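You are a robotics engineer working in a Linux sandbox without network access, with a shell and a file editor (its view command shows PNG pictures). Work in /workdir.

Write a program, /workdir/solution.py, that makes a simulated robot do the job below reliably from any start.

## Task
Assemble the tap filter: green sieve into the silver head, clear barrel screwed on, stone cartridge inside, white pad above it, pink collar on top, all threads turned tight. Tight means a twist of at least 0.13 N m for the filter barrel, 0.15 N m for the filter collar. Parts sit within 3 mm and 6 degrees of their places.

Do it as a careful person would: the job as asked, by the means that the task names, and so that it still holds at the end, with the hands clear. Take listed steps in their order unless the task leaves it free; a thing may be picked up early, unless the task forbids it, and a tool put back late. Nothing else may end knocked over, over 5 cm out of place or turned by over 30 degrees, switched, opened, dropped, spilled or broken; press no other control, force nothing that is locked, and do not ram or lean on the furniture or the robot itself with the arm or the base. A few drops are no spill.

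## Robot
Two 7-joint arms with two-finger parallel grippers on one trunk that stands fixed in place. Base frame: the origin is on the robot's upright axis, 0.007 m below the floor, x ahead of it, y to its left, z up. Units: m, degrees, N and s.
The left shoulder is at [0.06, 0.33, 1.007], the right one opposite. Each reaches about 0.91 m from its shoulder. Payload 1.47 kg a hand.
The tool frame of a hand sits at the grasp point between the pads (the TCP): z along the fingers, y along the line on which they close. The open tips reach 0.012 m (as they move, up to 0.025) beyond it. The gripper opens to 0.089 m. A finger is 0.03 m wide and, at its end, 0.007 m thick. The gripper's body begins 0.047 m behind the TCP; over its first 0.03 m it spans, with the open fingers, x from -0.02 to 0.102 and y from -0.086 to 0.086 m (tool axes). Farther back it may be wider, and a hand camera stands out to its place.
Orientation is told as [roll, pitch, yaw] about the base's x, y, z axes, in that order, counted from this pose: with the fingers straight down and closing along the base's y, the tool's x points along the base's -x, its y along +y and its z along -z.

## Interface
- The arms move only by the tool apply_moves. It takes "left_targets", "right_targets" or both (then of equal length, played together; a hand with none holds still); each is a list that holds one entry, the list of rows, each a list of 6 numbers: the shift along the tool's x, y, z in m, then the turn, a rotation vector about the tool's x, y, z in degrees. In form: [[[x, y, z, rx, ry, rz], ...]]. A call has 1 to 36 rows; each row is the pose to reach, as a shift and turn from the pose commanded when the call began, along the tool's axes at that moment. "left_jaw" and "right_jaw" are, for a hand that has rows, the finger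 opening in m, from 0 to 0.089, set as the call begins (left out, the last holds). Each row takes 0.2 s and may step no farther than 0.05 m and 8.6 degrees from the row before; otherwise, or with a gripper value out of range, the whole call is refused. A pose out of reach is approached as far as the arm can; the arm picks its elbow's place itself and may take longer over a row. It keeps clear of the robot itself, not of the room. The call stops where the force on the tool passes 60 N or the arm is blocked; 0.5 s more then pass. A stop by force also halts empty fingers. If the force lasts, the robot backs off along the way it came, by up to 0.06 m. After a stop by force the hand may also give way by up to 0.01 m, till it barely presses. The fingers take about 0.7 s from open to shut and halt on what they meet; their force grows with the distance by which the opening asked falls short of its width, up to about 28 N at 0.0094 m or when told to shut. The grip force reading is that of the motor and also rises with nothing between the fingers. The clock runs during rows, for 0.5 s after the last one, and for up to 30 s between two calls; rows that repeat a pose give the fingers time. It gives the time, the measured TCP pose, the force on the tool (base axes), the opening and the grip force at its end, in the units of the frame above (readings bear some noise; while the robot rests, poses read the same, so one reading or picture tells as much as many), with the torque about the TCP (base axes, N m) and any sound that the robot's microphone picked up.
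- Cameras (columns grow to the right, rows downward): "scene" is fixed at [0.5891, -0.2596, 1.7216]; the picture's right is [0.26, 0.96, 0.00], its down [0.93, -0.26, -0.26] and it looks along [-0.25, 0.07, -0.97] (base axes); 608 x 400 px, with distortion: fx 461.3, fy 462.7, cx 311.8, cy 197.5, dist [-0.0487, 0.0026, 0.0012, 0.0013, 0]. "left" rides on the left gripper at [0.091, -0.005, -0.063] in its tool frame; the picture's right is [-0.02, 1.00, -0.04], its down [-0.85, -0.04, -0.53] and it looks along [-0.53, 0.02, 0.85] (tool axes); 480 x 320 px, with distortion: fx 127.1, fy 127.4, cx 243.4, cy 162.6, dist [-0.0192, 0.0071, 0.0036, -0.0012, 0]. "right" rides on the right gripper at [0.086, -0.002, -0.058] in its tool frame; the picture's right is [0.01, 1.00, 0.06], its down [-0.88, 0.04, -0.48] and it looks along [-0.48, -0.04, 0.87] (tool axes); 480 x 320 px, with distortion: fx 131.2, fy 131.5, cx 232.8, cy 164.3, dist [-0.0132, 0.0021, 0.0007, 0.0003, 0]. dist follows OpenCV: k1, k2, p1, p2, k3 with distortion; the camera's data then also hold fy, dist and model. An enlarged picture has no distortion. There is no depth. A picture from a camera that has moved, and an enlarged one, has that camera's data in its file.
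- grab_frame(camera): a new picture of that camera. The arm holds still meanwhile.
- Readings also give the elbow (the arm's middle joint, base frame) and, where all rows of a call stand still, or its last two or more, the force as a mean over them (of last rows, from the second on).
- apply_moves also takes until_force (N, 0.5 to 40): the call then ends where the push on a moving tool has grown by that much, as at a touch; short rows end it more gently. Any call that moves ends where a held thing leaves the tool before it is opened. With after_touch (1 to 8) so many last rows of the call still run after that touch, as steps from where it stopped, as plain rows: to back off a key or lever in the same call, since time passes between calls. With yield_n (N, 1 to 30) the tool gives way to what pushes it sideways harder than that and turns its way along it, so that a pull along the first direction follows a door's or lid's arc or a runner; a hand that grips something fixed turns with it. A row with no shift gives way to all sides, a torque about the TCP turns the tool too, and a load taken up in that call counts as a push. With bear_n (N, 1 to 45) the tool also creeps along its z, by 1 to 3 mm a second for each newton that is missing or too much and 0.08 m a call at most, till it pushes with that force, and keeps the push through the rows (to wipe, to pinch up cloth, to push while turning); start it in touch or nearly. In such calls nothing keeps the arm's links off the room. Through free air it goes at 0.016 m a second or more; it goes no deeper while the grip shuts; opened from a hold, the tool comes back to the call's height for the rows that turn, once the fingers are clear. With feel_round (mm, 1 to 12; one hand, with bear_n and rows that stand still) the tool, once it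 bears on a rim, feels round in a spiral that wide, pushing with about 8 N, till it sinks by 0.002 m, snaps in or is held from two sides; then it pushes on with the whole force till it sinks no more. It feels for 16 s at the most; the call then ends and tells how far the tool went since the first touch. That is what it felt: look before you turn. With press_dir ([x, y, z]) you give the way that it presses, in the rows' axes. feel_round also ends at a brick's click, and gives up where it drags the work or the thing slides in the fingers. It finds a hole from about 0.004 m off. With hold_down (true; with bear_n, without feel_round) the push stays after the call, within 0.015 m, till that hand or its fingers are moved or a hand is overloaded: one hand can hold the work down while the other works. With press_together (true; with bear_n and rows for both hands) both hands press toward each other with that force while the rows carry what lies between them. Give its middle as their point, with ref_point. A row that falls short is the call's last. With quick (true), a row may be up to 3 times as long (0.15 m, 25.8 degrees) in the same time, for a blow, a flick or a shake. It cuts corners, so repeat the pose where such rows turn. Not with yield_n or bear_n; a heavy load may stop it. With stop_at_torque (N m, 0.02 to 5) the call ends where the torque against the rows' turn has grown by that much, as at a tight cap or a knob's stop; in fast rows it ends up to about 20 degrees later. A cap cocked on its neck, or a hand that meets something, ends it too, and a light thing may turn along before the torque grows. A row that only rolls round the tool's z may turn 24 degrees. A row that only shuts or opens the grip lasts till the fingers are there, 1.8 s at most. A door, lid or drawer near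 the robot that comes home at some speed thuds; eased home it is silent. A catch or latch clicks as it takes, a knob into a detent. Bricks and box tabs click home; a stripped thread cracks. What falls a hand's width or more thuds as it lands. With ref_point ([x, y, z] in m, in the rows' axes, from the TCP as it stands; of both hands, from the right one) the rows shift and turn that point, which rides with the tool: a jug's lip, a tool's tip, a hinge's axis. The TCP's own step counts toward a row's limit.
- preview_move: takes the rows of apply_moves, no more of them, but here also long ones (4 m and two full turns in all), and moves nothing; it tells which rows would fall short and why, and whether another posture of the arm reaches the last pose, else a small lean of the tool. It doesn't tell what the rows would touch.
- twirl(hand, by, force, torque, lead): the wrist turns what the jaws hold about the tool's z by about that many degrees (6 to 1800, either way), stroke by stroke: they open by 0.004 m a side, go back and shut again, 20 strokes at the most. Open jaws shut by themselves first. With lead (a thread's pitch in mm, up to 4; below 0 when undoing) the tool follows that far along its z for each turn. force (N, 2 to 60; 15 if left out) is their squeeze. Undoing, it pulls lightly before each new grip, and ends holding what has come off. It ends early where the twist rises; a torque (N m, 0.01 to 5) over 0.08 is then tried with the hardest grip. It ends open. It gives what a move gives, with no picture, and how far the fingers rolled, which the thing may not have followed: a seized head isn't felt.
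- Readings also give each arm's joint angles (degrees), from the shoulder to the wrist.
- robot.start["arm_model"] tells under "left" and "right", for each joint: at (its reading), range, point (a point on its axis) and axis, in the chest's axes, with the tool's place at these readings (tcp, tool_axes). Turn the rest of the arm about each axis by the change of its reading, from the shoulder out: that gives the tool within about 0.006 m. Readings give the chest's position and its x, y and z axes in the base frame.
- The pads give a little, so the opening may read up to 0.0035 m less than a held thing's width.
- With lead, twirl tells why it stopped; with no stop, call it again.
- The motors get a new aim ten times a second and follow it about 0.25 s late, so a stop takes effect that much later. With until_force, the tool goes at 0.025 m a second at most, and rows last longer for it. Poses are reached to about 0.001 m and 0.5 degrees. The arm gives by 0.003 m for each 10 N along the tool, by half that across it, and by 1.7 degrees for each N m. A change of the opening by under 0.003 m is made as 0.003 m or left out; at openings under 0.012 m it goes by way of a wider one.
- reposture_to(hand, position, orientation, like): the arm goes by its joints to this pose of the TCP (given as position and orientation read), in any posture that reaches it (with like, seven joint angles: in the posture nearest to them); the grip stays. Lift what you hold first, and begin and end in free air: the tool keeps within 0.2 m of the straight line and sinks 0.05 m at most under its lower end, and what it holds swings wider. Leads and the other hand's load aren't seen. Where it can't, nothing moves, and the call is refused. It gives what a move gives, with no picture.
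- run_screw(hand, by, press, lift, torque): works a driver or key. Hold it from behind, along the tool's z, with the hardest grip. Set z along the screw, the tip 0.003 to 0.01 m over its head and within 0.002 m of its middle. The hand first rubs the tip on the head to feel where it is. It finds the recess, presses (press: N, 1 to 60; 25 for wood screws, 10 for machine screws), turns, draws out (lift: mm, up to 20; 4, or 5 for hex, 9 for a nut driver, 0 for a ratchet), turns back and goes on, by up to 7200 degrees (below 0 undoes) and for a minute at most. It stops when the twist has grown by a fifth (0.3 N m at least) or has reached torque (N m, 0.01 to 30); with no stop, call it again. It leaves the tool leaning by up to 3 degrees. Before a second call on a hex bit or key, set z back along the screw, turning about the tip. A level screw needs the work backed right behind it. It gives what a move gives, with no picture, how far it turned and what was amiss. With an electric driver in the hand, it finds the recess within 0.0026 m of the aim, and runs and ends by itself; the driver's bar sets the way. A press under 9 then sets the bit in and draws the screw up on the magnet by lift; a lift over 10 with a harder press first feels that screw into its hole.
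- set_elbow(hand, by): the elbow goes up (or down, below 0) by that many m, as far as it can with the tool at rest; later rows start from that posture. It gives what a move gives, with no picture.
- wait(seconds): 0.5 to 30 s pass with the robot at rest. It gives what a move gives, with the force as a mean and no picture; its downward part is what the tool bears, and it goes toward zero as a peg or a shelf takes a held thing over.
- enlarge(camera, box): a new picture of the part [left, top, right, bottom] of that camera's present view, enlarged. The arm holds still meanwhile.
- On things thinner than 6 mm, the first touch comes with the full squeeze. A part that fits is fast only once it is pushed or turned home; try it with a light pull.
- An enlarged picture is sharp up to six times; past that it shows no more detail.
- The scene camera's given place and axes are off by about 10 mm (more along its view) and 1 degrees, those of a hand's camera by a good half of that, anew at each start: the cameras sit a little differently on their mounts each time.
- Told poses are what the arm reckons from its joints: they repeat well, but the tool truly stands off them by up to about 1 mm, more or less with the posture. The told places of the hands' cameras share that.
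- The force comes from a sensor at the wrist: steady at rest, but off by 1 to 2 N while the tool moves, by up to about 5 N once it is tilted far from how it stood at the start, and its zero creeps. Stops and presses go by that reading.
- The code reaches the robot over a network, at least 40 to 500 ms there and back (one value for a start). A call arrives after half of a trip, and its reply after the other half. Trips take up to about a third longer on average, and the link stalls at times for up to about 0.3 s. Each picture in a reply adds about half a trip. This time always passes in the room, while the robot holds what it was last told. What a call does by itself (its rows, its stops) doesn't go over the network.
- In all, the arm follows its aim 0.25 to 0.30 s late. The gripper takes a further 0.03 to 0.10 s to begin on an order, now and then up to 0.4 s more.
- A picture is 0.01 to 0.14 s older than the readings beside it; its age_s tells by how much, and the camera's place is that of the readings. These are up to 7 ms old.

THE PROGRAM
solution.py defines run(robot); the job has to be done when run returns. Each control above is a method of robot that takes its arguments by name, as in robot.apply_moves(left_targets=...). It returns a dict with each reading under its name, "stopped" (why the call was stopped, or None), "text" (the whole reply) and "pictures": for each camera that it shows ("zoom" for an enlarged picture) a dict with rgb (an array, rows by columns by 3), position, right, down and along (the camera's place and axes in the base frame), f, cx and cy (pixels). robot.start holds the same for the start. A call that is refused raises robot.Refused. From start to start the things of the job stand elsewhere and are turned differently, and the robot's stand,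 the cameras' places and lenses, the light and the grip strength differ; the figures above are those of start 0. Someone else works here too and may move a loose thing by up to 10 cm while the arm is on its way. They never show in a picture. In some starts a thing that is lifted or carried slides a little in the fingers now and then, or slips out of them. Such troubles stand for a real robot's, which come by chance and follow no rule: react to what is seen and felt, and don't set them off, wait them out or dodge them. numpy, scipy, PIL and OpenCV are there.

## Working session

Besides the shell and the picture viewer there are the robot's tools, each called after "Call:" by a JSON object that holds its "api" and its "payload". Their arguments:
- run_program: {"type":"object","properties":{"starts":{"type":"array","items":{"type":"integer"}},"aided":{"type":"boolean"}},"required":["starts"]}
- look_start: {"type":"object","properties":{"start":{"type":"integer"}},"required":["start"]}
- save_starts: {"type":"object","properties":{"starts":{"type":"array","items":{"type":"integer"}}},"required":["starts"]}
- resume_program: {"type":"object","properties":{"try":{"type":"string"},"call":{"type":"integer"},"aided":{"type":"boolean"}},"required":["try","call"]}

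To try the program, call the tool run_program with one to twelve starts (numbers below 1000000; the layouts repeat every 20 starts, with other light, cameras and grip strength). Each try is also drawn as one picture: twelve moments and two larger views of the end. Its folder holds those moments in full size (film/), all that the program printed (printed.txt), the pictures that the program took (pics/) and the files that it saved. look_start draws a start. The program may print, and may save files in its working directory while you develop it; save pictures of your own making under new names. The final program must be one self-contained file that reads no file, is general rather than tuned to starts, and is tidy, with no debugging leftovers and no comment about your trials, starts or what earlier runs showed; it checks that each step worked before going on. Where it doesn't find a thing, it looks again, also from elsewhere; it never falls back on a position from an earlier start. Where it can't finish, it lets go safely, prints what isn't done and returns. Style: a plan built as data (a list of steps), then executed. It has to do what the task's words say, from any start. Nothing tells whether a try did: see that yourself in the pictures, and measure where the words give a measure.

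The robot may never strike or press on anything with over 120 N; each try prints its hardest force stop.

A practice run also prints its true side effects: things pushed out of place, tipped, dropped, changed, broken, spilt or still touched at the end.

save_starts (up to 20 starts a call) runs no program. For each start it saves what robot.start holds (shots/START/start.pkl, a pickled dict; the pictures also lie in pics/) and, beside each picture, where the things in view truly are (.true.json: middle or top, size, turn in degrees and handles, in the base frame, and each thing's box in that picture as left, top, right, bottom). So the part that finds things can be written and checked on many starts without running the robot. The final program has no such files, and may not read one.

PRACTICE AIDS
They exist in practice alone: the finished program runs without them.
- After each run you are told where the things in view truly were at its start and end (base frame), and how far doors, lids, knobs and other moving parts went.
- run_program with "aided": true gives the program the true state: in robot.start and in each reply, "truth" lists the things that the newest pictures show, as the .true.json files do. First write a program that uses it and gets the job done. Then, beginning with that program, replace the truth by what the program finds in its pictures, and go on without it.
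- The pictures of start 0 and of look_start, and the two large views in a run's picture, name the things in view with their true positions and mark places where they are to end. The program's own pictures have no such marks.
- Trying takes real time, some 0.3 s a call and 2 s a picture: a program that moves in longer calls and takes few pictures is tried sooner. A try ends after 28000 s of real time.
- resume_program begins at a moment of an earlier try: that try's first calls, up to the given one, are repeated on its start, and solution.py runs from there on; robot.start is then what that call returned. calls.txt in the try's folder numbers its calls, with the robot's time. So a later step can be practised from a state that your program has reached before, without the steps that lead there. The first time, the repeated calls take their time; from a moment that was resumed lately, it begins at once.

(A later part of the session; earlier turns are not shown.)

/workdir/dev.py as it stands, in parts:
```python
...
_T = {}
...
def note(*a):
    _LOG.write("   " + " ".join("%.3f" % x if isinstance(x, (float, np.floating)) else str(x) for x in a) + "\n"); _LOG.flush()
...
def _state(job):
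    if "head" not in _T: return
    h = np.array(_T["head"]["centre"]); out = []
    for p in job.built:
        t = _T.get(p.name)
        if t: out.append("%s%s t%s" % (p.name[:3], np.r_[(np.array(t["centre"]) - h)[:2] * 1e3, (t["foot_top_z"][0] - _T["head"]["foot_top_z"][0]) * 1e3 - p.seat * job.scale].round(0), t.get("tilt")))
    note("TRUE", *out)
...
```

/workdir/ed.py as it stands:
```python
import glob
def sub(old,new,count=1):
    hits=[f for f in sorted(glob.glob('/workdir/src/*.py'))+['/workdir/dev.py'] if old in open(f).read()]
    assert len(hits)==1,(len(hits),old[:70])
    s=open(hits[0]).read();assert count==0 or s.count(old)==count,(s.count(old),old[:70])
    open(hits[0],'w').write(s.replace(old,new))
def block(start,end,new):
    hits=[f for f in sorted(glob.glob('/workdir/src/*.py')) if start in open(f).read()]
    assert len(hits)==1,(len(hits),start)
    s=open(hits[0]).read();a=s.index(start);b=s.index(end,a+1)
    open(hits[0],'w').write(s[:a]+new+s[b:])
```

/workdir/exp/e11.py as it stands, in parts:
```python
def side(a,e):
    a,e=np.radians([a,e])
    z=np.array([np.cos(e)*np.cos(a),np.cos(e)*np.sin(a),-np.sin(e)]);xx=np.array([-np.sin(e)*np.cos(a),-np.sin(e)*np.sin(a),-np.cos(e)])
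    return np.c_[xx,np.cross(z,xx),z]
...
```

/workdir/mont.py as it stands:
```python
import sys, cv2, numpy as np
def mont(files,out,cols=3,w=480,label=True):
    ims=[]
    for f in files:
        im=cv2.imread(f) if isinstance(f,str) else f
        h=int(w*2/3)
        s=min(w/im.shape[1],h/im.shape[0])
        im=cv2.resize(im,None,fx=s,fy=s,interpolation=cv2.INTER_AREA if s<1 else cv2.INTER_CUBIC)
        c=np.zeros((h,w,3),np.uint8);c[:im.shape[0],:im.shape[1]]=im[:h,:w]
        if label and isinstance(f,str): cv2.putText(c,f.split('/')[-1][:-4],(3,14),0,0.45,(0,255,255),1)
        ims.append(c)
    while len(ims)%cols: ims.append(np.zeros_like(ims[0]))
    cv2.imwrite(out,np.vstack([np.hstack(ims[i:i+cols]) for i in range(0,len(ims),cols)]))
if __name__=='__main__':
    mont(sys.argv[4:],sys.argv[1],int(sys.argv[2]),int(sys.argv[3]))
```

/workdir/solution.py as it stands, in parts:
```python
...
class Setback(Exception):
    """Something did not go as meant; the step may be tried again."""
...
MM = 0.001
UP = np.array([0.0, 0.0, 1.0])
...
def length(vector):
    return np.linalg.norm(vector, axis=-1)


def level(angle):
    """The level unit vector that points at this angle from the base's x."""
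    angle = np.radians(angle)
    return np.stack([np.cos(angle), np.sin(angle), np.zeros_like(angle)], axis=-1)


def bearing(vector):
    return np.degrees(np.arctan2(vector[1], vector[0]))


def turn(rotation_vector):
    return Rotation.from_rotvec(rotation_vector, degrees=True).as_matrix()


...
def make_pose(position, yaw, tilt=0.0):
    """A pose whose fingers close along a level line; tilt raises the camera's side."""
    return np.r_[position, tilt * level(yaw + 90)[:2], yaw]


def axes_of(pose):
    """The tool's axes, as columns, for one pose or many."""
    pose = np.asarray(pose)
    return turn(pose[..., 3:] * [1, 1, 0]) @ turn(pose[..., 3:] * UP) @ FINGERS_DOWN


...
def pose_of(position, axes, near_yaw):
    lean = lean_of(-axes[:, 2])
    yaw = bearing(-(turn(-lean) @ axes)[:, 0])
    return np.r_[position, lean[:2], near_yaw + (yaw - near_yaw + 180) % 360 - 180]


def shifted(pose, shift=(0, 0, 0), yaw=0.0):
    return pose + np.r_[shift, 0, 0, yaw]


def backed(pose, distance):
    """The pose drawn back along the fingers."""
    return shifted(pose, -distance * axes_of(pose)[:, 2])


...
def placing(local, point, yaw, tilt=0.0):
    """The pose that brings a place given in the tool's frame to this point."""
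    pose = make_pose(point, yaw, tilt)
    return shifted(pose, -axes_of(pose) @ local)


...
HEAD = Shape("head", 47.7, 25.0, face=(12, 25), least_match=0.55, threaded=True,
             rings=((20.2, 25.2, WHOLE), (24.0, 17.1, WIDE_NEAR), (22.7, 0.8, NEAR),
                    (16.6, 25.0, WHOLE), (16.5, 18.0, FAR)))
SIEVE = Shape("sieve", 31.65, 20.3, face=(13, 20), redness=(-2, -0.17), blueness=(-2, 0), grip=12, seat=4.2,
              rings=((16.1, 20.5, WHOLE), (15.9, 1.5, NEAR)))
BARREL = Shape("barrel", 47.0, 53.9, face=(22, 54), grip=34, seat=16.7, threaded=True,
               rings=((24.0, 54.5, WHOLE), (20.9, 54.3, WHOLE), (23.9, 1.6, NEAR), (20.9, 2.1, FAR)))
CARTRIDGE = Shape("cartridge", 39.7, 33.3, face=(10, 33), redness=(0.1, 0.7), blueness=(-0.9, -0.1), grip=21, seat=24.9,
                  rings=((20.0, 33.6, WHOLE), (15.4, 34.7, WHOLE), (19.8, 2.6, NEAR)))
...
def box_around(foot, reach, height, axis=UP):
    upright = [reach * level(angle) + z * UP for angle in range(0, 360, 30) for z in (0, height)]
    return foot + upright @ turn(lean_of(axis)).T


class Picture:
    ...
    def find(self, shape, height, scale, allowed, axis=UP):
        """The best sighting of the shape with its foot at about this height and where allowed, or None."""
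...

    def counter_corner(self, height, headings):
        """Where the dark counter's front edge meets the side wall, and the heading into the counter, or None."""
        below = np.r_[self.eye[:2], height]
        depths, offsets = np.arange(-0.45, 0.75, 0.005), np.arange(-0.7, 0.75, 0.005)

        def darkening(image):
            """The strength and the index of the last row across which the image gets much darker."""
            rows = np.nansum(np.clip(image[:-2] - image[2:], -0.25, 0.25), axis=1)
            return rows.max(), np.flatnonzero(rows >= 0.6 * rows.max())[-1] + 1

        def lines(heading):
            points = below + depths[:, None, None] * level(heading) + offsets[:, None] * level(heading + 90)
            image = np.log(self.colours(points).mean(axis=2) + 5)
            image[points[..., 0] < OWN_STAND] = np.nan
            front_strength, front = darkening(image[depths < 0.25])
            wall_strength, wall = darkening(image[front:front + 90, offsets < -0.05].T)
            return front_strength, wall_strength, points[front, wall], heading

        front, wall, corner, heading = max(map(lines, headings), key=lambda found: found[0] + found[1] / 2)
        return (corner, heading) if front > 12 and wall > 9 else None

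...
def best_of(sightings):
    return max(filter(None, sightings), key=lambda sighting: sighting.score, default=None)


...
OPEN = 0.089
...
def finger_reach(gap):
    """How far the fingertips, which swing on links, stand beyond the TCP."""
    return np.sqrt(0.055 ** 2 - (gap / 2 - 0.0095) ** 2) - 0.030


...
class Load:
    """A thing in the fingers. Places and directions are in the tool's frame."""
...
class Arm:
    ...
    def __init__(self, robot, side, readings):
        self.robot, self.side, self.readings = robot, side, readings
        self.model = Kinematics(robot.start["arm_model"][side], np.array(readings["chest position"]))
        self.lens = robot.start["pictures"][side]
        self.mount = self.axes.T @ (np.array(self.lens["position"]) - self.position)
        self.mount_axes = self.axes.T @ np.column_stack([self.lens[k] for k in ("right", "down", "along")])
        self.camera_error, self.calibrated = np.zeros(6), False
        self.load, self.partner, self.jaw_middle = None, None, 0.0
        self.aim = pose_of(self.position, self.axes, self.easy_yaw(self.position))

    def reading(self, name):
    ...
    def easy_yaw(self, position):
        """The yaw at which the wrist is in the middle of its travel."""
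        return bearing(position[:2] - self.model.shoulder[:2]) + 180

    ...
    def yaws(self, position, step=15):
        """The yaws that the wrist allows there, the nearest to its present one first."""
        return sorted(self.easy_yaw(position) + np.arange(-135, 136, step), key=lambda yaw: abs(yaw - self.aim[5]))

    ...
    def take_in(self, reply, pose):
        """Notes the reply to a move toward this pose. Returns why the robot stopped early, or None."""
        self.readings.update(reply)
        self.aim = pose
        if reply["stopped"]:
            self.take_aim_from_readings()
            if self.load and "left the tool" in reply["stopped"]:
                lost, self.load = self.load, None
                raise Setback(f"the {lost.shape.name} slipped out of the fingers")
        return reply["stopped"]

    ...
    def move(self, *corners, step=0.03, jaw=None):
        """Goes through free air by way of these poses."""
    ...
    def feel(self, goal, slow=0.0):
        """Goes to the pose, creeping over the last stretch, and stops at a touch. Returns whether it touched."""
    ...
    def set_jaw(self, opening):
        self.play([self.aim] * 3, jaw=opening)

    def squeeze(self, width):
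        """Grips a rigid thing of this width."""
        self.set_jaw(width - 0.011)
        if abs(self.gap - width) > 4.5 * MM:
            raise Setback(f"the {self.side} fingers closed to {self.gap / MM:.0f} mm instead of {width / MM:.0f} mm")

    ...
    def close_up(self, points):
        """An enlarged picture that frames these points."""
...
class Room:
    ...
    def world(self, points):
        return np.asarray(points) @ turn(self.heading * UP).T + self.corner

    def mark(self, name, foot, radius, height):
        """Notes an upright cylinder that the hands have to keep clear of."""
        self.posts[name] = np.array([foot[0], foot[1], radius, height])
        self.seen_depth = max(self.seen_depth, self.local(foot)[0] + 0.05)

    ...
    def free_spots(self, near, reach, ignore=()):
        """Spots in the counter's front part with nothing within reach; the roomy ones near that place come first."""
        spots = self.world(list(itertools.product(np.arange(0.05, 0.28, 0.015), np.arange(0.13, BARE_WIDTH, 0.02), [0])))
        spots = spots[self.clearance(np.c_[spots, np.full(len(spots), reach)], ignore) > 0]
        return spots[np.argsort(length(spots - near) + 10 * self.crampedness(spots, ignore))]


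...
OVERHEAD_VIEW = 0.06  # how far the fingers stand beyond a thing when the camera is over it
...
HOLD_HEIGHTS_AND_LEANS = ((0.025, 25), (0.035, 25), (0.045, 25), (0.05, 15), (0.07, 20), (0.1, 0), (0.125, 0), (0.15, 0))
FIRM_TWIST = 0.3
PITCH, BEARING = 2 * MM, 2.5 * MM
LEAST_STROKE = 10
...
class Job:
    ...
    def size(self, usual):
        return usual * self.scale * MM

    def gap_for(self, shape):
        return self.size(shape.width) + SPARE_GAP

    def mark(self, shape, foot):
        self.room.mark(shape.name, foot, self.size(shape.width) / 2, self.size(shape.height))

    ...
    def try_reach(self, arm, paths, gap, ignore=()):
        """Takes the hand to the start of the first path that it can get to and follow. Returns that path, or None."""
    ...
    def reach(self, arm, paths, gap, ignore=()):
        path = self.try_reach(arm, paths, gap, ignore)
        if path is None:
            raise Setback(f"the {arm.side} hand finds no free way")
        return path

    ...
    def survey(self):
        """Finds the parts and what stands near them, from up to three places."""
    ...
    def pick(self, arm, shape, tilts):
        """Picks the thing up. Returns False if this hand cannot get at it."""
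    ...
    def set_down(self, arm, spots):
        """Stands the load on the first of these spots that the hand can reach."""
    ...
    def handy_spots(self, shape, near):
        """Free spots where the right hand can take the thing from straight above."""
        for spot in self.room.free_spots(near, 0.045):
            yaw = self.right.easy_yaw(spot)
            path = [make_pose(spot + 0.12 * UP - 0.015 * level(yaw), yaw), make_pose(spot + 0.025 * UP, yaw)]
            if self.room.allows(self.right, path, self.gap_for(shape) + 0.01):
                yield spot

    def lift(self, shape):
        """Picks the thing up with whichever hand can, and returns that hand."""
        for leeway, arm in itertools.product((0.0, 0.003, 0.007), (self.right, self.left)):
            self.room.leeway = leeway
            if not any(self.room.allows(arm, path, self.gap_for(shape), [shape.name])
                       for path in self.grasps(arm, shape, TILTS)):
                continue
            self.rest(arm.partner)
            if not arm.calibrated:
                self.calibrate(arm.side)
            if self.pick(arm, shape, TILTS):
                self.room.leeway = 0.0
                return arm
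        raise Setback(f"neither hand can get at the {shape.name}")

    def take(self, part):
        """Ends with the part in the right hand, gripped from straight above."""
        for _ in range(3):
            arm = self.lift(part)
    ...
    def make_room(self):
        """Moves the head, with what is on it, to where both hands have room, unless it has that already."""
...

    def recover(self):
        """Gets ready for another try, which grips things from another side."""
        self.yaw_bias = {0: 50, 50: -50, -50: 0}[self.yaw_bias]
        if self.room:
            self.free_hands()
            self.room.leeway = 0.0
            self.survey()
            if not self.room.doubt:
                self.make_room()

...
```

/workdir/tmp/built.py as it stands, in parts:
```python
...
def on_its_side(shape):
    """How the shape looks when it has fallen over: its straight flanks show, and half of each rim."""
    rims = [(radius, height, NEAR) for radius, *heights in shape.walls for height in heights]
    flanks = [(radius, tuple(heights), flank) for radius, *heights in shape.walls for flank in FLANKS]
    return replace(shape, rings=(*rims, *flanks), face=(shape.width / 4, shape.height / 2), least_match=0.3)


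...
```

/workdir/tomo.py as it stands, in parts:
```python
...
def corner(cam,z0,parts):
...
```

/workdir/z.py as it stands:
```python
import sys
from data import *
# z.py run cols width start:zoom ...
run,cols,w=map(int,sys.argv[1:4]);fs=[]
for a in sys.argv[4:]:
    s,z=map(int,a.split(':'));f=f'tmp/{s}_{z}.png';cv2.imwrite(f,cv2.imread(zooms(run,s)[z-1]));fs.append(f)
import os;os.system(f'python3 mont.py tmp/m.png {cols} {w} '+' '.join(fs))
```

View /workdir/tmp/m.png

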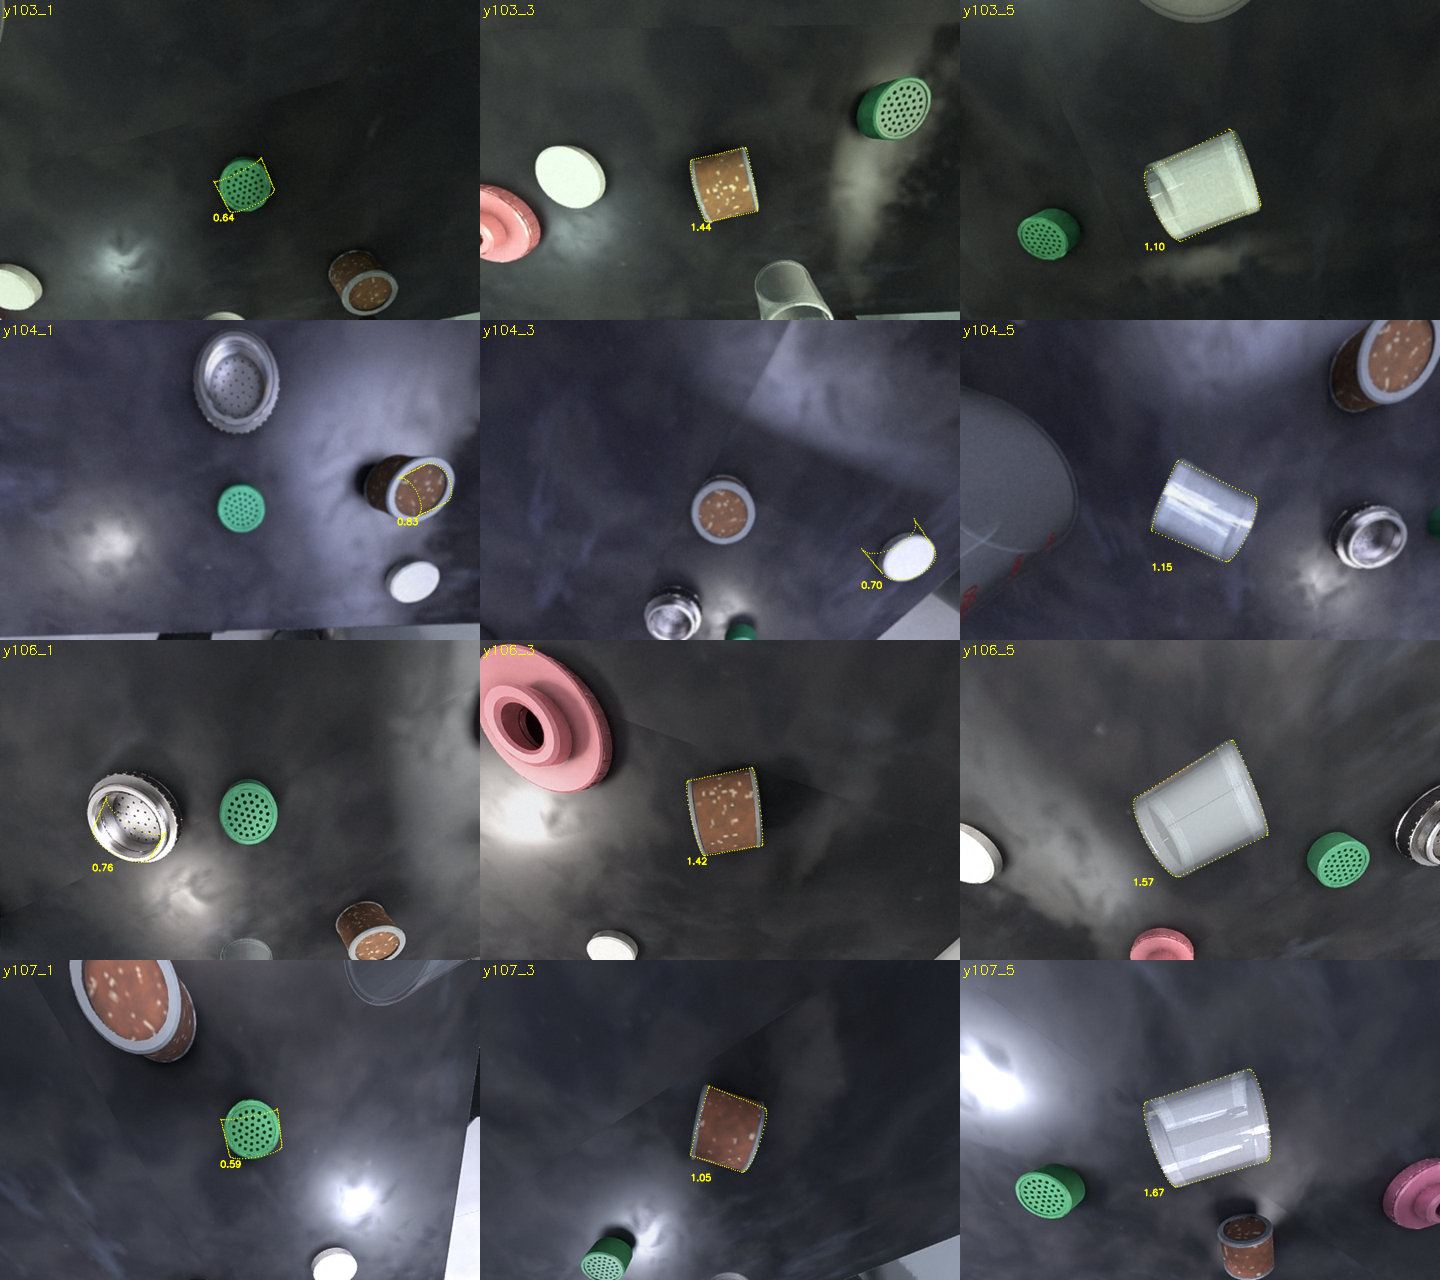

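```bash
cd /workdir && python3 - <<'EOF'
from ed import *
sub('shape.height / 2), least_match=0.3)','shape.height / 2), least_match=0.6)')
sub('''    def counter_corner(self''','''    def find_lying(self, shape, height, scale, allowed):
        """The best sighting of the shape on its side on a counter of this height; None if it rather seems to stand."""
        outline, axis_height = on_its_side(shape), height + shape.width / 2 * MM * scale
        lying = best_of(self.find(outline, axis_height, scale, allowed, level(angle)) for angle in range(0, 360, 8))
        return lying if best_of([lying, self.find(shape, height, scale, allowed)]) is lying else None

    def counter_corner(self''')
sub('''        self.load, self.partner, self.jaw_middle = None, None, 0.0
''','''        self.load, self.partner, self.jaw_middle = None, None, 0.0
        self.dropped = None  # the shape and the place of what has slipped out
''')
sub('''                lost, self.load = self.load, None
                raise Setback(f"the {lost.shape.name} slipped out of the fingers")''','''                shape = self.load.shape
                self.dropped, self.load = (shape, self.load_foot), None
                raise Setback(f"the {shape.name} slipped out of the fingers")''')
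sub('''FIRM_TWIST = 0.3
''','''# To stand a thing up: the hand's tilt while it lies and when it stands, and the fingertips' shift from their usual place.
RIGHTING_GRIPS = ((-32, 58, (-0.004, 0, 0.003)), (58, -32, (0, 0, -0.002)))
FIRM_TWIST = 0.3
''')
sub('''    def recover(self):''','''    def look_for_lying(self, shape, place):
        """Looks down on this place. If the thing lies there on its side, marks it and returns its foot and its top."""
        arm, room, place = self.right, self.room, np.r_[place[:2], self.room.corner[2]]
        views = ([make_pose(place + 0.14 * UP + beyond * level(yaw), yaw)]
                 for beyond in (OVERHEAD_VIEW, 0, -OVERHEAD_VIEW) for yaw in arm.yaws(place))
        if shape.height < 0.6 * shape.width or not self.try_reach(arm, views, OPEN):
            return None
        picture = arm.close_up(box_around(place, 0.1, 0.05))
        sighting = picture.find_lying(shape, place[2], self.scale, lambda places: length(places - place) < 0.13)
        if sighting is None:
            return None
        foot = sighting.fit[:3]
        top = foot + self.size(shape.height) * turn(np.r_[sighting.fit[4:], 0]) @ UP
        note("lying", shape.name, sighting.score, (foot + top) / 2 - place, bearing(top - foot))
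        room.mark(shape.name, (foot + top) / 2, self.size(np.hypot(shape.width, shape.height)) / 2, self.size(shape.width))
        return foot, top

    def pick_lying(self, shape, ends):
        """Grips a lying thing at such a slant that a quarter turn of the hand brings it upright."""
        arm, width = self.right, self.size(shape.width)
        ways_up = [ends] if shape.name == HEAD.name else [ends, ends[::-1]]  # loose parts are alike at both ends
        for (lying_tilt, tilt, shift), (foot, top) in itertools.product(RIGHTING_GRIPS, ways_up):
            standing = placing(finger_reach(width) * UP, self.size(shape.grip) * UP + shift, 0, tilt)
            load = Load(shape, self.scale, tilt, *np.array([-standing[:3], UP, -standing[:3]]) @ axes_of(standing))
            yaw = nearest_angle(bearing((top - foot) * lying_tilt), arm.easy_yaw(foot))
            grasp = placing(load.foot, foot, yaw, lying_tilt)
            path = [backed(grasp, 0.07), grasp, shifted(grasp, 0.03 * UP)]
            if self.try_reach(arm, [path], self.gap_for(shape), [shape.name]):
                note("righting", lying_tilt, yaw - arm.easy_yaw(foot))
                if arm.feel(grasp) and length(arm.position - grasp[:3]) > 3 * MM:
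                    raise Setback(f"the fingers met something beside the {shape.name}")
                arm.squeeze(width)
                arm.load = load
                del self.room.posts[shape.name]
                return arm.move(path[-1], step=0.01)
        raise Setback(f"the {shape.name} lies where the right hand cannot get at it")

    def stand_up(self, shape, place):
        """Stands a thing that fell at this place on its foot again, if it lies on its side."""
        if not self.look_for_lying(shape, place):
            return
        if shape.name != HEAD.name:
            self.make_room()
        ends = self.look_for_lying(shape, self.room.foot(shape.name))
        if ends:
            self.pick_lying(shape, ends)
            self.set_down(self.right, self.handy_spots(shape, place))

    def recover(self):''')
sub('''            self.room.leeway = 0.0
            self.survey()
''','''            self.room.leeway = 0.0
            for arm in (self.left, self.right):
                if arm.dropped:
                    self.stand_up(*arm.dropped)
                    arm.dropped = None
            self.survey()
''')
sub('''def turn(rotation_vector):''','''def nearest_angle(angle, near):
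    """The angle, changed by whole turns to lie near the other one."""
    return near + (angle - near + 180) % 360 - 180


def turn(rotation_vector):''')
sub('near_yaw + (yaw - near_yaw + 180) % 360 - 180]','nearest_angle(yaw, near_yaw)]')
EOF
cat > exp/topple.py <<'EOF'

# practice: lay each tall load on its side once
_DONE = set()
def _topple(job, key):
    if key in _DONE: return
    _DONE.add(key); arm, room = job.right, job.room; rng = np.random.default_rng(int(room.corner[2] * 1e6) + len(_DONE))
    shape = arm.load.shape
    if shape is SIEVE:
        job.set_down(arm, job.handy_spots(shape, arm.position))
        if not job.pick(arm, shape, [-25]): return job.take(shape)
    def paths():
        for spot in room.free_spots(room.world([0.15, rng.uniform(0.2, 0.5), 0]), 0.06):
            for yaw in rng.permutation(arm.yaws(spot)):
                yield [make_pose(spot + (0.045 if shape is SIEVE else 0.05 if shape.name != "head" else 0.06) * UP, yaw, 68)]
    job.reach(arm, paths(), 0.08)
    arm.dropped, arm.load = (shape, arm.load_foot), None
    arm.set_jaw(0.089)
    raise Setback("INJECTED " + key)
_take, _pick = Job.take, Job.pick
def _t(self, part):
    _take(self, part)
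    if part in (SIEVE, BARREL, CARTRIDGE): _topple(self, part.name)
def _pk(self, arm, shape, tilts):
    r = _pick(self, arm, shape, tilts)
    if r and tilts == [0]: _topple(self, "stack" + self.built[-1].name)
    return r
Job.take, Job.pick = _t, _pk
_su = Job.stand_up
def _s(self, shape, place):
    _su(self, shape, place); self.right.picture(); note("AFTER", shape.name, _T[shape.name]["tilt"]); _state(self)
Job.stand_up = _s
TRIES_PER_STEP = 4
EOF
cat src/*.py dev.py exp/topple.py > solution.py
```

```text
(no output)
```

Call:
{"api": "run_program", "payload": {"starts": [104,106,103,111], "aided": true}}

```text
start 104: the program ran to its end; ended at 386 s after 282 calls; force stops 0; side effects: none; picture: runs/046_start104/film.png
truly, at the start (base frame, m): filter head middle [0.598, -0.181, 0.752], turned 126.0 degrees; filter sieve middle [0.451, -0.128, 0.75], turned 116.0 degrees; stone cartridge middle [0.547, -0.289, 0.756], turned -3.0 degrees; filter pad middle [0.473, -0.325, 0.745], turned -117.0 degrees; filter barrel middle [0.617, 0.001, 0.766], turned -74.0 degrees; filter collar middle [0.49, -0.491, 0.752], turned -160.0 degrees; kitchen scale tare button middle [0.633, 0.2, 0.759], slid to -0.0 (shut 0.0, open 0.002); dial middle [0.743, -0.042, 0.788], turned to 0.0 degrees (shut 0.0, open 355.0); kitchen timer middle [0.743, -0.042, 0.757], turned -117.0 degrees; kitchen scale middle [0.734, 0.185, 0.749], turned -131.0 degrees
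truly, at the end (base frame, m): filter head middle [0.598, -0.182, 0.752], turned 126.0 degrees; filter sieve middle [0.599, -0.181, 0.754], turned 161.0 degrees; stone cartridge middle [0.547, -0.289, 0.756], turned -3.0 degrees; filter pad middle [0.473, -0.325, 0.745], turned -117.0 degrees; filter barrel middle [0.616, -0.09, 0.766], turned -22.0 degrees; filter collar middle [0.49, -0.491, 0.752], turned -160.0 degrees
truly, parts that move: kitchen scale tare button slides from 0 (shut) to 2 (open) mm: -0 at the start, -0 to -0 on the way, -0 at the end; dial turns from 0 (shut) to 355 (open) degrees: 0 at the start, 0 to 0 on the way, 0 at the end; rice cooker heat dial turns from 210 (shut) to 0 (open) degrees: 210 at the start, 210 to 210 on the way, 210 at the end; food cupboard door turns from 0 (shut) to 88 (open) degrees: 0 at the start, 0 to 0 on the way, 0 at the end; top drawer slides from 0 (shut) to 380 (open) mm: 0 at the start, 0 to 0 on the way, 0 at the end; middle drawer slides from 0 (shut) to 380 (open) mm: 54.6 at the start, 54.6 to 54.6 on the way, 54.6 at the end
Setback while trying to put the sieve into the head: INJECTED sieve
Setback while trying to screw the barrel on: INJECTED barrel
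Setback while trying to screw the barrel on: the barrel met no thread
Setback while trying to screw the barrel on: the barrel met no thread
Setback while trying to screw the barrel on: the barrel met no thread
Not done: screw the barrel on; turn the barrel tight; check the barrel's seat; put the cartridge into the barrel; lay the pad on the cartridge; screw the collar on; turn the collar tight; check the collar's seat; take the hands away

start 106: the program ran to its end; ended at 1059 s after 748 calls; force stops 0; side effects: none; picture: runs/046_start106/film.png
truly, at the start (base frame, m): filter head middle [0.644, 0.165, 0.753], turned -54.0 degrees; filter sieve middle [0.46, 0.121, 0.751], turned -179.0 degrees; stone cartridge middle [0.536, 0.029, 0.757], turned -126.0 degrees; filter pad middle [0.526, -0.113, 0.746], turned 86.0 degrees; filter barrel middle [0.513, 0.128, 0.767], turned 155.0 degrees; filter collar middle [0.663, -0.05, 0.754], turned 60.0 degrees; kitchen scale tare button middle [0.59, 0.342, 0.76], slid to -0.0 (shut 0.0, open 0.002); kitchen scale middle [0.69, 0.366, 0.75], turned -109.0 degrees; measuring jug middle [0.8, -0.074, 0.813], turned -87.0 degrees; top drawer middle [0.55, 0.339, 0.611], slid to 0.0267 (shut 0.0, open 0.38)
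truly, at the end (base frame, m): 
truly, parts that move: kitchen scale tare button slides from 0 (shut) to 2 (open) mm: -0 at the start, -0 to -0 on the way, -0 at the end; top drawer slides from 0 (shut) to 380 (open) mm: 26.7 at the start, 26.7 to 26.7 on the way, 26.7 at the end; food cupboard door turns from 0 (shut) to 88 (open) degrees: 0 at the start, 0 to 0 on the way, 0 at the end; dial turns from 0 (shut) to 355 (open) degrees: 0 at the start, 0 to 0 on the way, 0 at the end; rice cooker heat dial turns from 210 (shut) to 0 (open) degrees: 210 at the start, 210 to 210 on the way, 210 at the end
Setback while trying to put the sieve into the head: INJECTED sieve
Setback while trying to screw the barrel on: INJECTED barrel
Setback while trying to turn the barrel tight: INJECTED stackbarrel
Setback while trying to put the cartridge into the barrel: INJECTED cartridge
Setback while trying to put the cartridge into the barrel: stopped in row 2 (right hand): the arm was blocked; the commanded pose is now the measured one
Setback while trying to turn the collar tight: INJECTED stackcollar
Setback while trying to turn the collar tight: not found standing on the counter: head
Setback while trying to turn the collar tight: not found standing on the counter: head
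Setback while trying to turn the collar tight: not found standing on the counter: head
Not done: turn the collar tight; check the collar's seat; take the hands away

start 103: the program ran to its end; ended at 1246 s after 760 calls; force stops 0; side effects: none; picture: runs/046_start103/film.png
truly, at the start (base frame, m): filter head middle [0.553, 0.112, 0.769], turned 63.0 degrees; filter sieve middle [0.601, -0.261, 0.767], turned 49.0 degrees; stone cartridge middle [0.448, -0.351, 0.773], turned -84.0 degrees; filter pad middle [0.509, -0.083, 0.762], turned 91.0 degrees; filter barrel middle [0.413, -0.229, 0.784], turned 120.0 degrees; filter collar middle [0.479, -0.018, 0.77], turned 162.0 degrees; dial middle [0.655, -0.024, 0.805], turned to 0.0 degrees (shut 0.0, open 355.0); measuring jug middle [0.696, -0.159, 0.829], turned -39.0 degrees; kitchen timer middle [0.655, -0.024, 0.774], turned -71.0 degrees
truly, at the end (base frame, m): filter head middle [0.538, -0.205, 0.781], turned 7.0 degrees; filter sieve middle [0.537, -0.202, 0.78], turned 7.0 degrees; stone cartridge middle [0.534, -0.175, 0.781], turned -174.0 degrees; filter pad middle [0.532, -0.153, 0.782], turned -175.0 degrees; filter barrel middle [0.534, -0.174, 0.782], turned 167.0 degrees; filter collar middle [0.531, -0.144, 0.784], turned 11.0 degrees; measuring jug middle [0.696, -0.159, 0.829], turned -39.0 degrees
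truly, parts that move: dial turns from 0 (shut) to 355 (open) degrees: 0 at the start, 0 to 0 on the way, 0 at the end; food cupboard door turns from 0 (shut) to 88 (open) degrees: 0 at the start, 0 to 0 on the way, 0 at the end; rice cooker heat dial turns from 210 (shut) to 0 (open) degrees: 210 at the start, 210 to 210 on the way, 210 at the end; kitchen scale tare button slides from 0 (shut) to 2 (open) mm: -0 at the start, -0 to -0 on the way, -0 at the end; top drawer slides from 0 (shut) to 380 (open) mm: 0 at the start, 0 to 0 on the way, 0 at the end; middle drawer slides from 0 (shut) to 380 (open) mm: 68.3 at the start, 68.3 to 68.3 on the way, 68.3 at the end
Setback while trying to put the sieve into the head: INJECTED sieve
Setback while trying to put the sieve into the head: the sieve is not to be seen where it should be
Setback while trying to put the sieve into the head: the sieve slipped out of the fingers
Setback while trying to screw the barrel on: INJECTED barrel
Setback while trying to screw the barrel on: the right hand finds no free way
Setback while trying to turn the barrel tight: INJECTED stackbarrel
Setback while trying to put the cartridge into the barrel: INJECTED cartridge
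Setback while trying to put the cartridge into the barrel: the cartridge slipped out of the fingers
Setback while trying to turn the collar tight: INJECTED stackcollar
Setback while trying to turn the collar tight: not found standing on the counter: head
Setback while trying to turn the collar tight: not found standing on the counter: head
Setback while trying to turn the collar tight: not found standing on the counter: head
Not done: turn the collar tight; check the collar's seat; take the hands away

start 111: the program ran to its end; ended at 529 s after 329 calls; force stops 0; side effects: none; picture: runs/046_start111/film.png
truly, at the start (base frame, m): filter head middle [0.472, -0.371, 0.762], turned -142.0 degrees; filter sieve middle [0.384, -0.263, 0.76], turned -112.0 degrees; stone cartridge middle [0.503, -0.502, 0.766], turned 117.0 degrees; filter pad middle [0.559, -0.386, 0.755], turned 109.0 degrees; filter barrel middle [0.496, -0.214, 0.777], turned -146.0 degrees; filter collar middle [0.553, -0.291, 0.762], turned -36.0 degrees; kitchen scale tare button middle [0.63, -0.088, 0.768], slid to -0.0 (shut 0.0, open 0.002); dial middle [0.649, -0.224, 0.797], turned to 0.0 degrees (shut 0.0, open 355.0); kitchen scale middle [0.709, -0.023, 0.758], turned -83.0 degrees; kitchen timer middle [0.649, -0.224, 0.766], turned -127.0 degrees; top drawer middle [0.593, 0.048, 0.619], slid to 0.0 (shut 0.0, open 0.38); measuring jug middle [0.69, -0.347, 0.821], turned -129.0 degrees
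truly, at the end (base frame, m): 
truly, parts that move: kitchen scale tare button slides from 0 (shut) to 2 (open) mm: -0 at the start, -0 to -0 on the way, -0 at the end; dial turns from 0 (shut) to 355 (open) degrees: 0 at the start, 0 to 0 on the way, 0 at the end; top drawer slides from 0 (shut) to 380 (open) mm: 0 at the start, 0 to 0 on the way, 0 at the end; rice cooker heat dial turns from 210 (shut) to 0 (open) degrees: 210 at the start, 210 to 210 on the way, 210 at the end; food cupboard door turns from 0 (shut) to 88 (open) degrees: 0 at the start, 0 to 0 on the way, 0 at the end
Setback while trying to put the sieve into the head: INJECTED sieve
Setback while trying to screw the barrel on: INJECTED barrel
Setback while trying to screw the barrel on: the barrel met no thread
Setback while trying to screw the barrel on: the barrel met no thread
Setback while trying to screw the barrel on: the barrel met no thread
Not done: screw the barrel on; turn the barrel tight; check the barrel's seat; put the cartridge into the barrel; lay the pad on the cartridge; screw the collar on; turn the collar tight; check the collar's seat; take the hands away
```

```bash
cd /workdir && for s in 104 106 103 111; do echo "== $s"; grep -E "SETBACK|TEXT|lying|righting|AFTER|TRUE|touch|STOPPED" runs/046_start$s/log.txt | cut -c1-150; done
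```

```text
== 104
   SETBACK call 66 zoom 25 INJECTED sieve < drop_in bring_over _t _topple _si2
   AFTER sieve 0
   TRUE hea[0. 0. 0.] t0
   TRUE hea[0. 0. 0.] t0 sie[ 0.  0. -0.] t0
   SETBACK call 133 zoom 42 INJECTED barrel < screw_on bring_over _t _topple _si2
   lying barrel 1.029 [-0.04  0.01  0.02] -40.000
   lying barrel 1.119 [0.   0.   0.02] -40.000
   righting -32 -60.031
   AFTER barrel 180
   TRUE hea[0. 0. 0.] t0 sie[ 0.  0. -0.] t0
   SETBACK call 185 zoom 56 the barrel met no thread < carry_out <genexpr> attempt screw_on _si2
   SETBACK call 230 zoom 68 the barrel met no thread < carry_out <genexpr> attempt screw_on _si2
   SETBACK call 275 zoom 80 the barrel met no thread < carry_out <genexpr> attempt screw_on _si2
== 106
   SETBACK call 112 zoom 27 INJECTED sieve < drop_in bring_over _t _topple _si2
   AFTER sieve 180
   TRUE hea[0. 0. 0.] t0
   TRUE hea[0. 0. 0.] t0 sie[ 1. -1. -0.] t180
   SETBACK call 229 zoom 45 INJECTED barrel < screw_on bring_over _t _topple _si2
   lying barrel 0.950 [-0.02  0.03  0.02] -40.000
   lying barrel 1.494 [-0.    0.    0.02] -40.000
   righting -32 125.372
   AFTER barrel 0
   TRUE hea[0. 0. 0.] t0 sie[ 1. -1. -0.] t180
   touch barrel [ 0.21  0.41 -3.27]
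   SETBACK call 343 zoom 64 INJECTED stackbarrel < attempt tighten _pk _topple _si2
   lying head 0.763 [-0.01 -0.04  0.02] -96.000
   lying head 1.021 [-0.   -0.    0.02] -96.000
   righting -32 -137.098
   AFTER head 0
   TRUE hea[0. 0. 0.] t0 sie[ -3. -92.  -4.] t180 bar[ 0.  0. -0.] t0
   call 415 apply_moves STOPPED stopped in row 4 (right hand): the torque grew by the amount asked; the commanded pose is now the measured one
   TRUE hea[0. 0. 0.] t0 sie[ -2. -93.  -4.] t180 bar[ 0.  0. -0.] t0
   SETBACK call 459 zoom 80 INJECTED cartridge < drop_in bring_over _t _topple _si2
   call 462 TEXT urn about the tool's z of: [310.0, -40.0] | the right forearm leant on something, up to 40 N | chest position: [-0.0006, 0.0007, 1.00
   call 463 apply_moves STOPPED stopped in row 2 (right hand): the arm was blocked; the commanded pose is now the measured one
   call 463 TEXT urn about the tool's z of: [310.0, -40.0] | the right forearm leant on something, up to 45 N | chest position: [-0.0001, 0.0004, 1.00
   SETBACK call 463 zoom 80 stopped in row 2 (right hand): the arm was blocked; the commanded pose is now the measured one < stand_up look_for_lying t
   call 464 TEXT rn about the tool's z of: [260.0, -250.0] | the right forearm leant on something, up to 26 N | chest position: [-0.0001, 0.0003, 1.00
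   call 465 TEXT urn about the tool's z of: [310.0, -40.0] | the right forearm leant on something, up to 5 N | chest position: [-0.0001, 0.0003, 1.007
   call 466 apply_moves STOPPED stopped in row 3 (right hand): the arm was blocked (forearm on something outside); the commanded pose is now t
   call 466 TEXT urn about the tool's z of: [310.0, -80.0] | the right forearm leant on something, up to 31 N | chest position: [-0.0003, 0.0004, 1.00
   call 467 TEXT urn about the tool's z of: [300.0, -80.0] | the right forearm leant on something, up to 9 N | chest position: [-0.0002, 0.0003, 1.007
   lying cartridge 1.262 [ 0.01 -0.04  0.02] -56.000
   lying cartridge 1.354 [ 0.   -0.    0.02] -56.000
   righting -32 -89.216
   AFTER cartridge 2
   TRUE hea[0. 0. 0.] t0 sie[ -2. -93.  -4.] t180 bar[ 0.  0. -0.] t0
   TRUE hea[0. 0. 0.] t0 sie[ -2. -93.  -4.] t180 bar[ 0.  0. -0.] t0 car[ -33. -112.  -25.] t2
   TRUE hea[0. 0. 0.] t0 sie[ -2. -93.  -4.] t180 bar[ 0.  0. -0.] t0 car[ -33. -112.  -25.] t2 pad[ -52. -240.  -57.] t0
   touch collar [ 0.23  0.1  -4.48]
   SETBACK call 617 zoom 109 INJECTED stackcollar < attempt tighten _pk _topple _si2
   AFTER head 0
   TRUE hea[0. 0. 0.] t0 sie[ -2. -93.  -4.] t180 bar[ 0.  0. -0.] t0 car[ -33. -112.  -25.] t2 pad[ -52. -240.  -57.] t0 col[  85. -177.  -60.] t0
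   SETBACK call 656 zoom 128 not found standing on the counter: head < <genexpr> attempt recover survey _si2
   SETBACK call 696 zoom 146 not found standing on the counter: head < <genexpr> attempt recover survey _si2
   SETBACK call 736 zoom 164 not found standing on the counter: head < <genexpr> attempt recover survey _si2
== 103
   SETBACK call 78 zoom 25 INJECTED sieve < drop_in bring_over _t _topple _si2
   AFTER sieve 0
   TRUE hea[0. 0. 0.] t0
   SETBACK call 97 zoom 34 the sieve is not to be seen where it should be < pick _c close_on sight _si2
   call 118 apply_moves STOPPED stopped in row 5 (right hand): the held thing left the tool; the commanded pose is now the measured one
   SETBACK call 118 zoom 43 the sieve slipped out of the fingers < move _p play take_in _si2
   AFTER sieve 0
   TRUE hea[0. 0. 0.] t0
   TRUE hea[0. 0. 0.] t0 sie[ 1.  0. -0.] t0
   SETBACK call 168 zoom 59 INJECTED barrel < screw_on bring_over _t _topple _si2
   lying barrel 1.406 [0.   0.04 0.02] 88.000
   lying barrel 1.654 [-0.   -0.    0.02] 88.000
   righting -32 82.056
   AFTER barrel 0
   TRUE hea[0. 0. 0.] t0 sie[ 1.  0. -0.] t0
   SETBACK call 226 zoom 70 the right hand finds no free way < take lift rest reach _si2
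   touch barrel [ 0.68  0.39 -2.7 ]
   SETBACK call 316 zoom 89 INJECTED stackbarrel < attempt tighten _pk _topple _si2
   lying head 1.091 [-0.04  0.05  0.02] 104.000
   lying head 1.087 [ 0.   -0.    0.02] 104.000
   righting -32 101.306
   AFTER head 0
   TRUE hea[0. 0. 0.] t0 sie[ 0.  1. -0.] t0 bar[0. 0. 1.] t0
   call 377 apply_moves STOPPED stopped in row 3 (right hand): the torque grew by the amount asked; the commanded pose is now the measured one
   TRUE hea[0. 0. 0.] t0 sie[ 1.  0. -0.] t0 bar[0. 0. 1.] t0
   SETBACK call 409 zoom 107 INJECTED cartridge < drop_in bring_over _t _topple _si2
   lying cartridge 1.410 [0.   0.04 0.02] -88.000
   lying cartridge 1.407 [-0.   -0.    0.02] -88.000
   righting -32 76.393
   call 420 apply_moves STOPPED stopped in row 4 (right hand): the held thing left the tool; the commanded pose is now the measured one
   SETBACK call 420 zoom 109 the cartridge slipped out of the fingers < move _p play take_in _si2
   lying cartridge 1.704 [0.   0.02 0.02] 96.000
   lying cartridge 1.442 [0.   0.   0.02] 96.000
   righting -32 80.178
   AFTER cartridge 0
   TRUE hea[0. 0. 0.] t0 sie[ 1.  0. -0.] t0 bar[0. 0. 1.] t0
   TRUE hea[0. 0. 0.] t0 sie[ 1.  1. -0.] t0 bar[0. 0. 1.] t0 car[ 1.  0. -1.] t0
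   TRUE hea[0. 0. 0.] t0 sie[ 1.  1. -0.] t0 bar[0. 0. 1.] t0 car[ 1.  0. -1.] t0 pad[ 1.  1. -0.] t0
   touch collar [-0.01  0.3  -3.42]
   SETBACK call 579 zoom 138 INJECTED stackcollar < attempt tighten _pk _topple _si2
   AFTER head 87
   TRUE hea[0. 0. 0.] t87 sie[-1.  3.  4.] t87 bar[ -4.  31. -11.] t87 car[ -4.  30. -16.] t87 pad[ -6.  52. -47.] t86 col[ -7.  61. -65.] t87
   SETBACK call 636 zoom 157 not found standing on the counter: head < <genexpr> attempt recover survey _si2
   SETBACK call 690 zoom 175 not found standing on the counter: head < <genexpr> attempt recover survey _si2
   SETBACK call 744 zoom 193 not found standing on the counter: head < <genexpr> attempt recover survey _si2
== 111
   SETBACK call 95 zoom 25 INJECTED sieve < drop_in bring_over _t _topple _si2
   AFTER sieve 0
   TRUE hea[0. 0. 0.] t0
   TRUE hea[0. 0. 0.] t0 sie[-1.  0. -0.] t0
   SETBACK call 189 zoom 43 INJECTED barrel < screw_on bring_over _t _topple _si2
   lying barrel 1.259 [0.01 0.04 0.02] -104.000
   lying barrel 1.665 [-0.    0.    0.02] -104.000
   righting -32 -121.380
   AFTER barrel 180
   TRUE hea[0. 0. 0.] t0 sie[-1.  0. -0.] t0
   SETBACK call 247 zoom 57 the barrel met no thread < carry_out <genexpr> attempt screw_on _si2
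   SETBACK call 289 zoom 69 the barrel met no thread < carry_out <genexpr> attempt screw_on _si2
   SETBACK call 322 zoom 81 the barrel met no thread < carry_out <genexpr> attempt screw_on _si2
```

```bash
cd /workdir && python3 z.py 46 3 560 104:44 106:47 103:61 111:45 104:53 106:56 106:37 106:66 106:110; sed -n '/INJECTED cartridge/,+12p' runs/046_start106/log.txt | cut -c1-170; grep -B8 "INJECTED cartridge" runs/046_start106/log.txt | cut -c1-170
```

```text
   SETBACK call 459 zoom 80 INJECTED cartridge < drop_in bring_over _t _topple _si2
   call 462 TEXT urn about the tool's z of: [310.0, -40.0] | the right forearm leant on something, up to 40 N | chest position: [-0.0006, 0.0007, 1.0068] | chest a
   call 463 apply_moves STOPPED stopped in row 2 (right hand): the arm was blocked; the commanded pose is now the measured one
   call 463 TEXT urn about the tool's z of: [310.0, -40.0] | the right forearm leant on something, up to 45 N | chest position: [-0.0001, 0.0004, 1.007] | chest ax
   SETBACK call 463 zoom 80 stopped in row 2 (right hand): the arm was blocked; the commanded pose is now the measured one < stand_up look_for_lying try_reach move _si2
   call 464 TEXT rn about the tool's z of: [260.0, -250.0] | the right forearm leant on something, up to 26 N | chest position: [-0.0001, 0.0003, 1.007] | chest ax
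   call 465 TEXT urn about the tool's z of: [310.0, -40.0] | the right forearm leant on something, up to 5 N | chest position: [-0.0001, 0.0003, 1.007] | chest axe
   call 466 apply_moves STOPPED stopped in row 3 (right hand): the arm was blocked (forearm on something outside); the commanded pose is now t
   call 466 TEXT urn about the tool's z of: [310.0, -80.0] | the right forearm leant on something, up to 31 N | chest position: [-0.0003, 0.0004, 1.007] | chest ax
   call 467 TEXT urn about the tool's z of: [300.0, -80.0] | the right forearm leant on something, up to 9 N | chest position: [-0.0002, 0.0003, 1.007] | chest axe
   lying cartridge 1.262 [ 0.01 -0.04  0.02] -56.000
   lying cartridge 1.354 [ 0.   -0.    0.02] -56.000
   righting -32 -89.216
   inspect -0.222
   TRUE hea[0. 0. 0.] t0 sie[ -2. -93.  -4.] t180 bar[ 0.  0. -0.] t0
## call 436 t=634 cpu=52 put the cartridge into the barrel
   pick cartridge right call 438 uv [0.09 0.43] yaw-easy 0 tilt 0 [35 32  3 95 -2 53  1]
   overhead [-0.65  0.44 -0.  ]
   pre [ 0.59 -0.43  0.  ] 1.000
   walk right 12 [34. 34.  3. 97. -3. 48.  1.]
   walked [   9.   59.    2.   74.   58.   88. -136.] [0.48 0.23 0.47]
   SETBACK call 459 zoom 80 INJECTED cartridge < drop_in bring_over _t _topple _si2
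```

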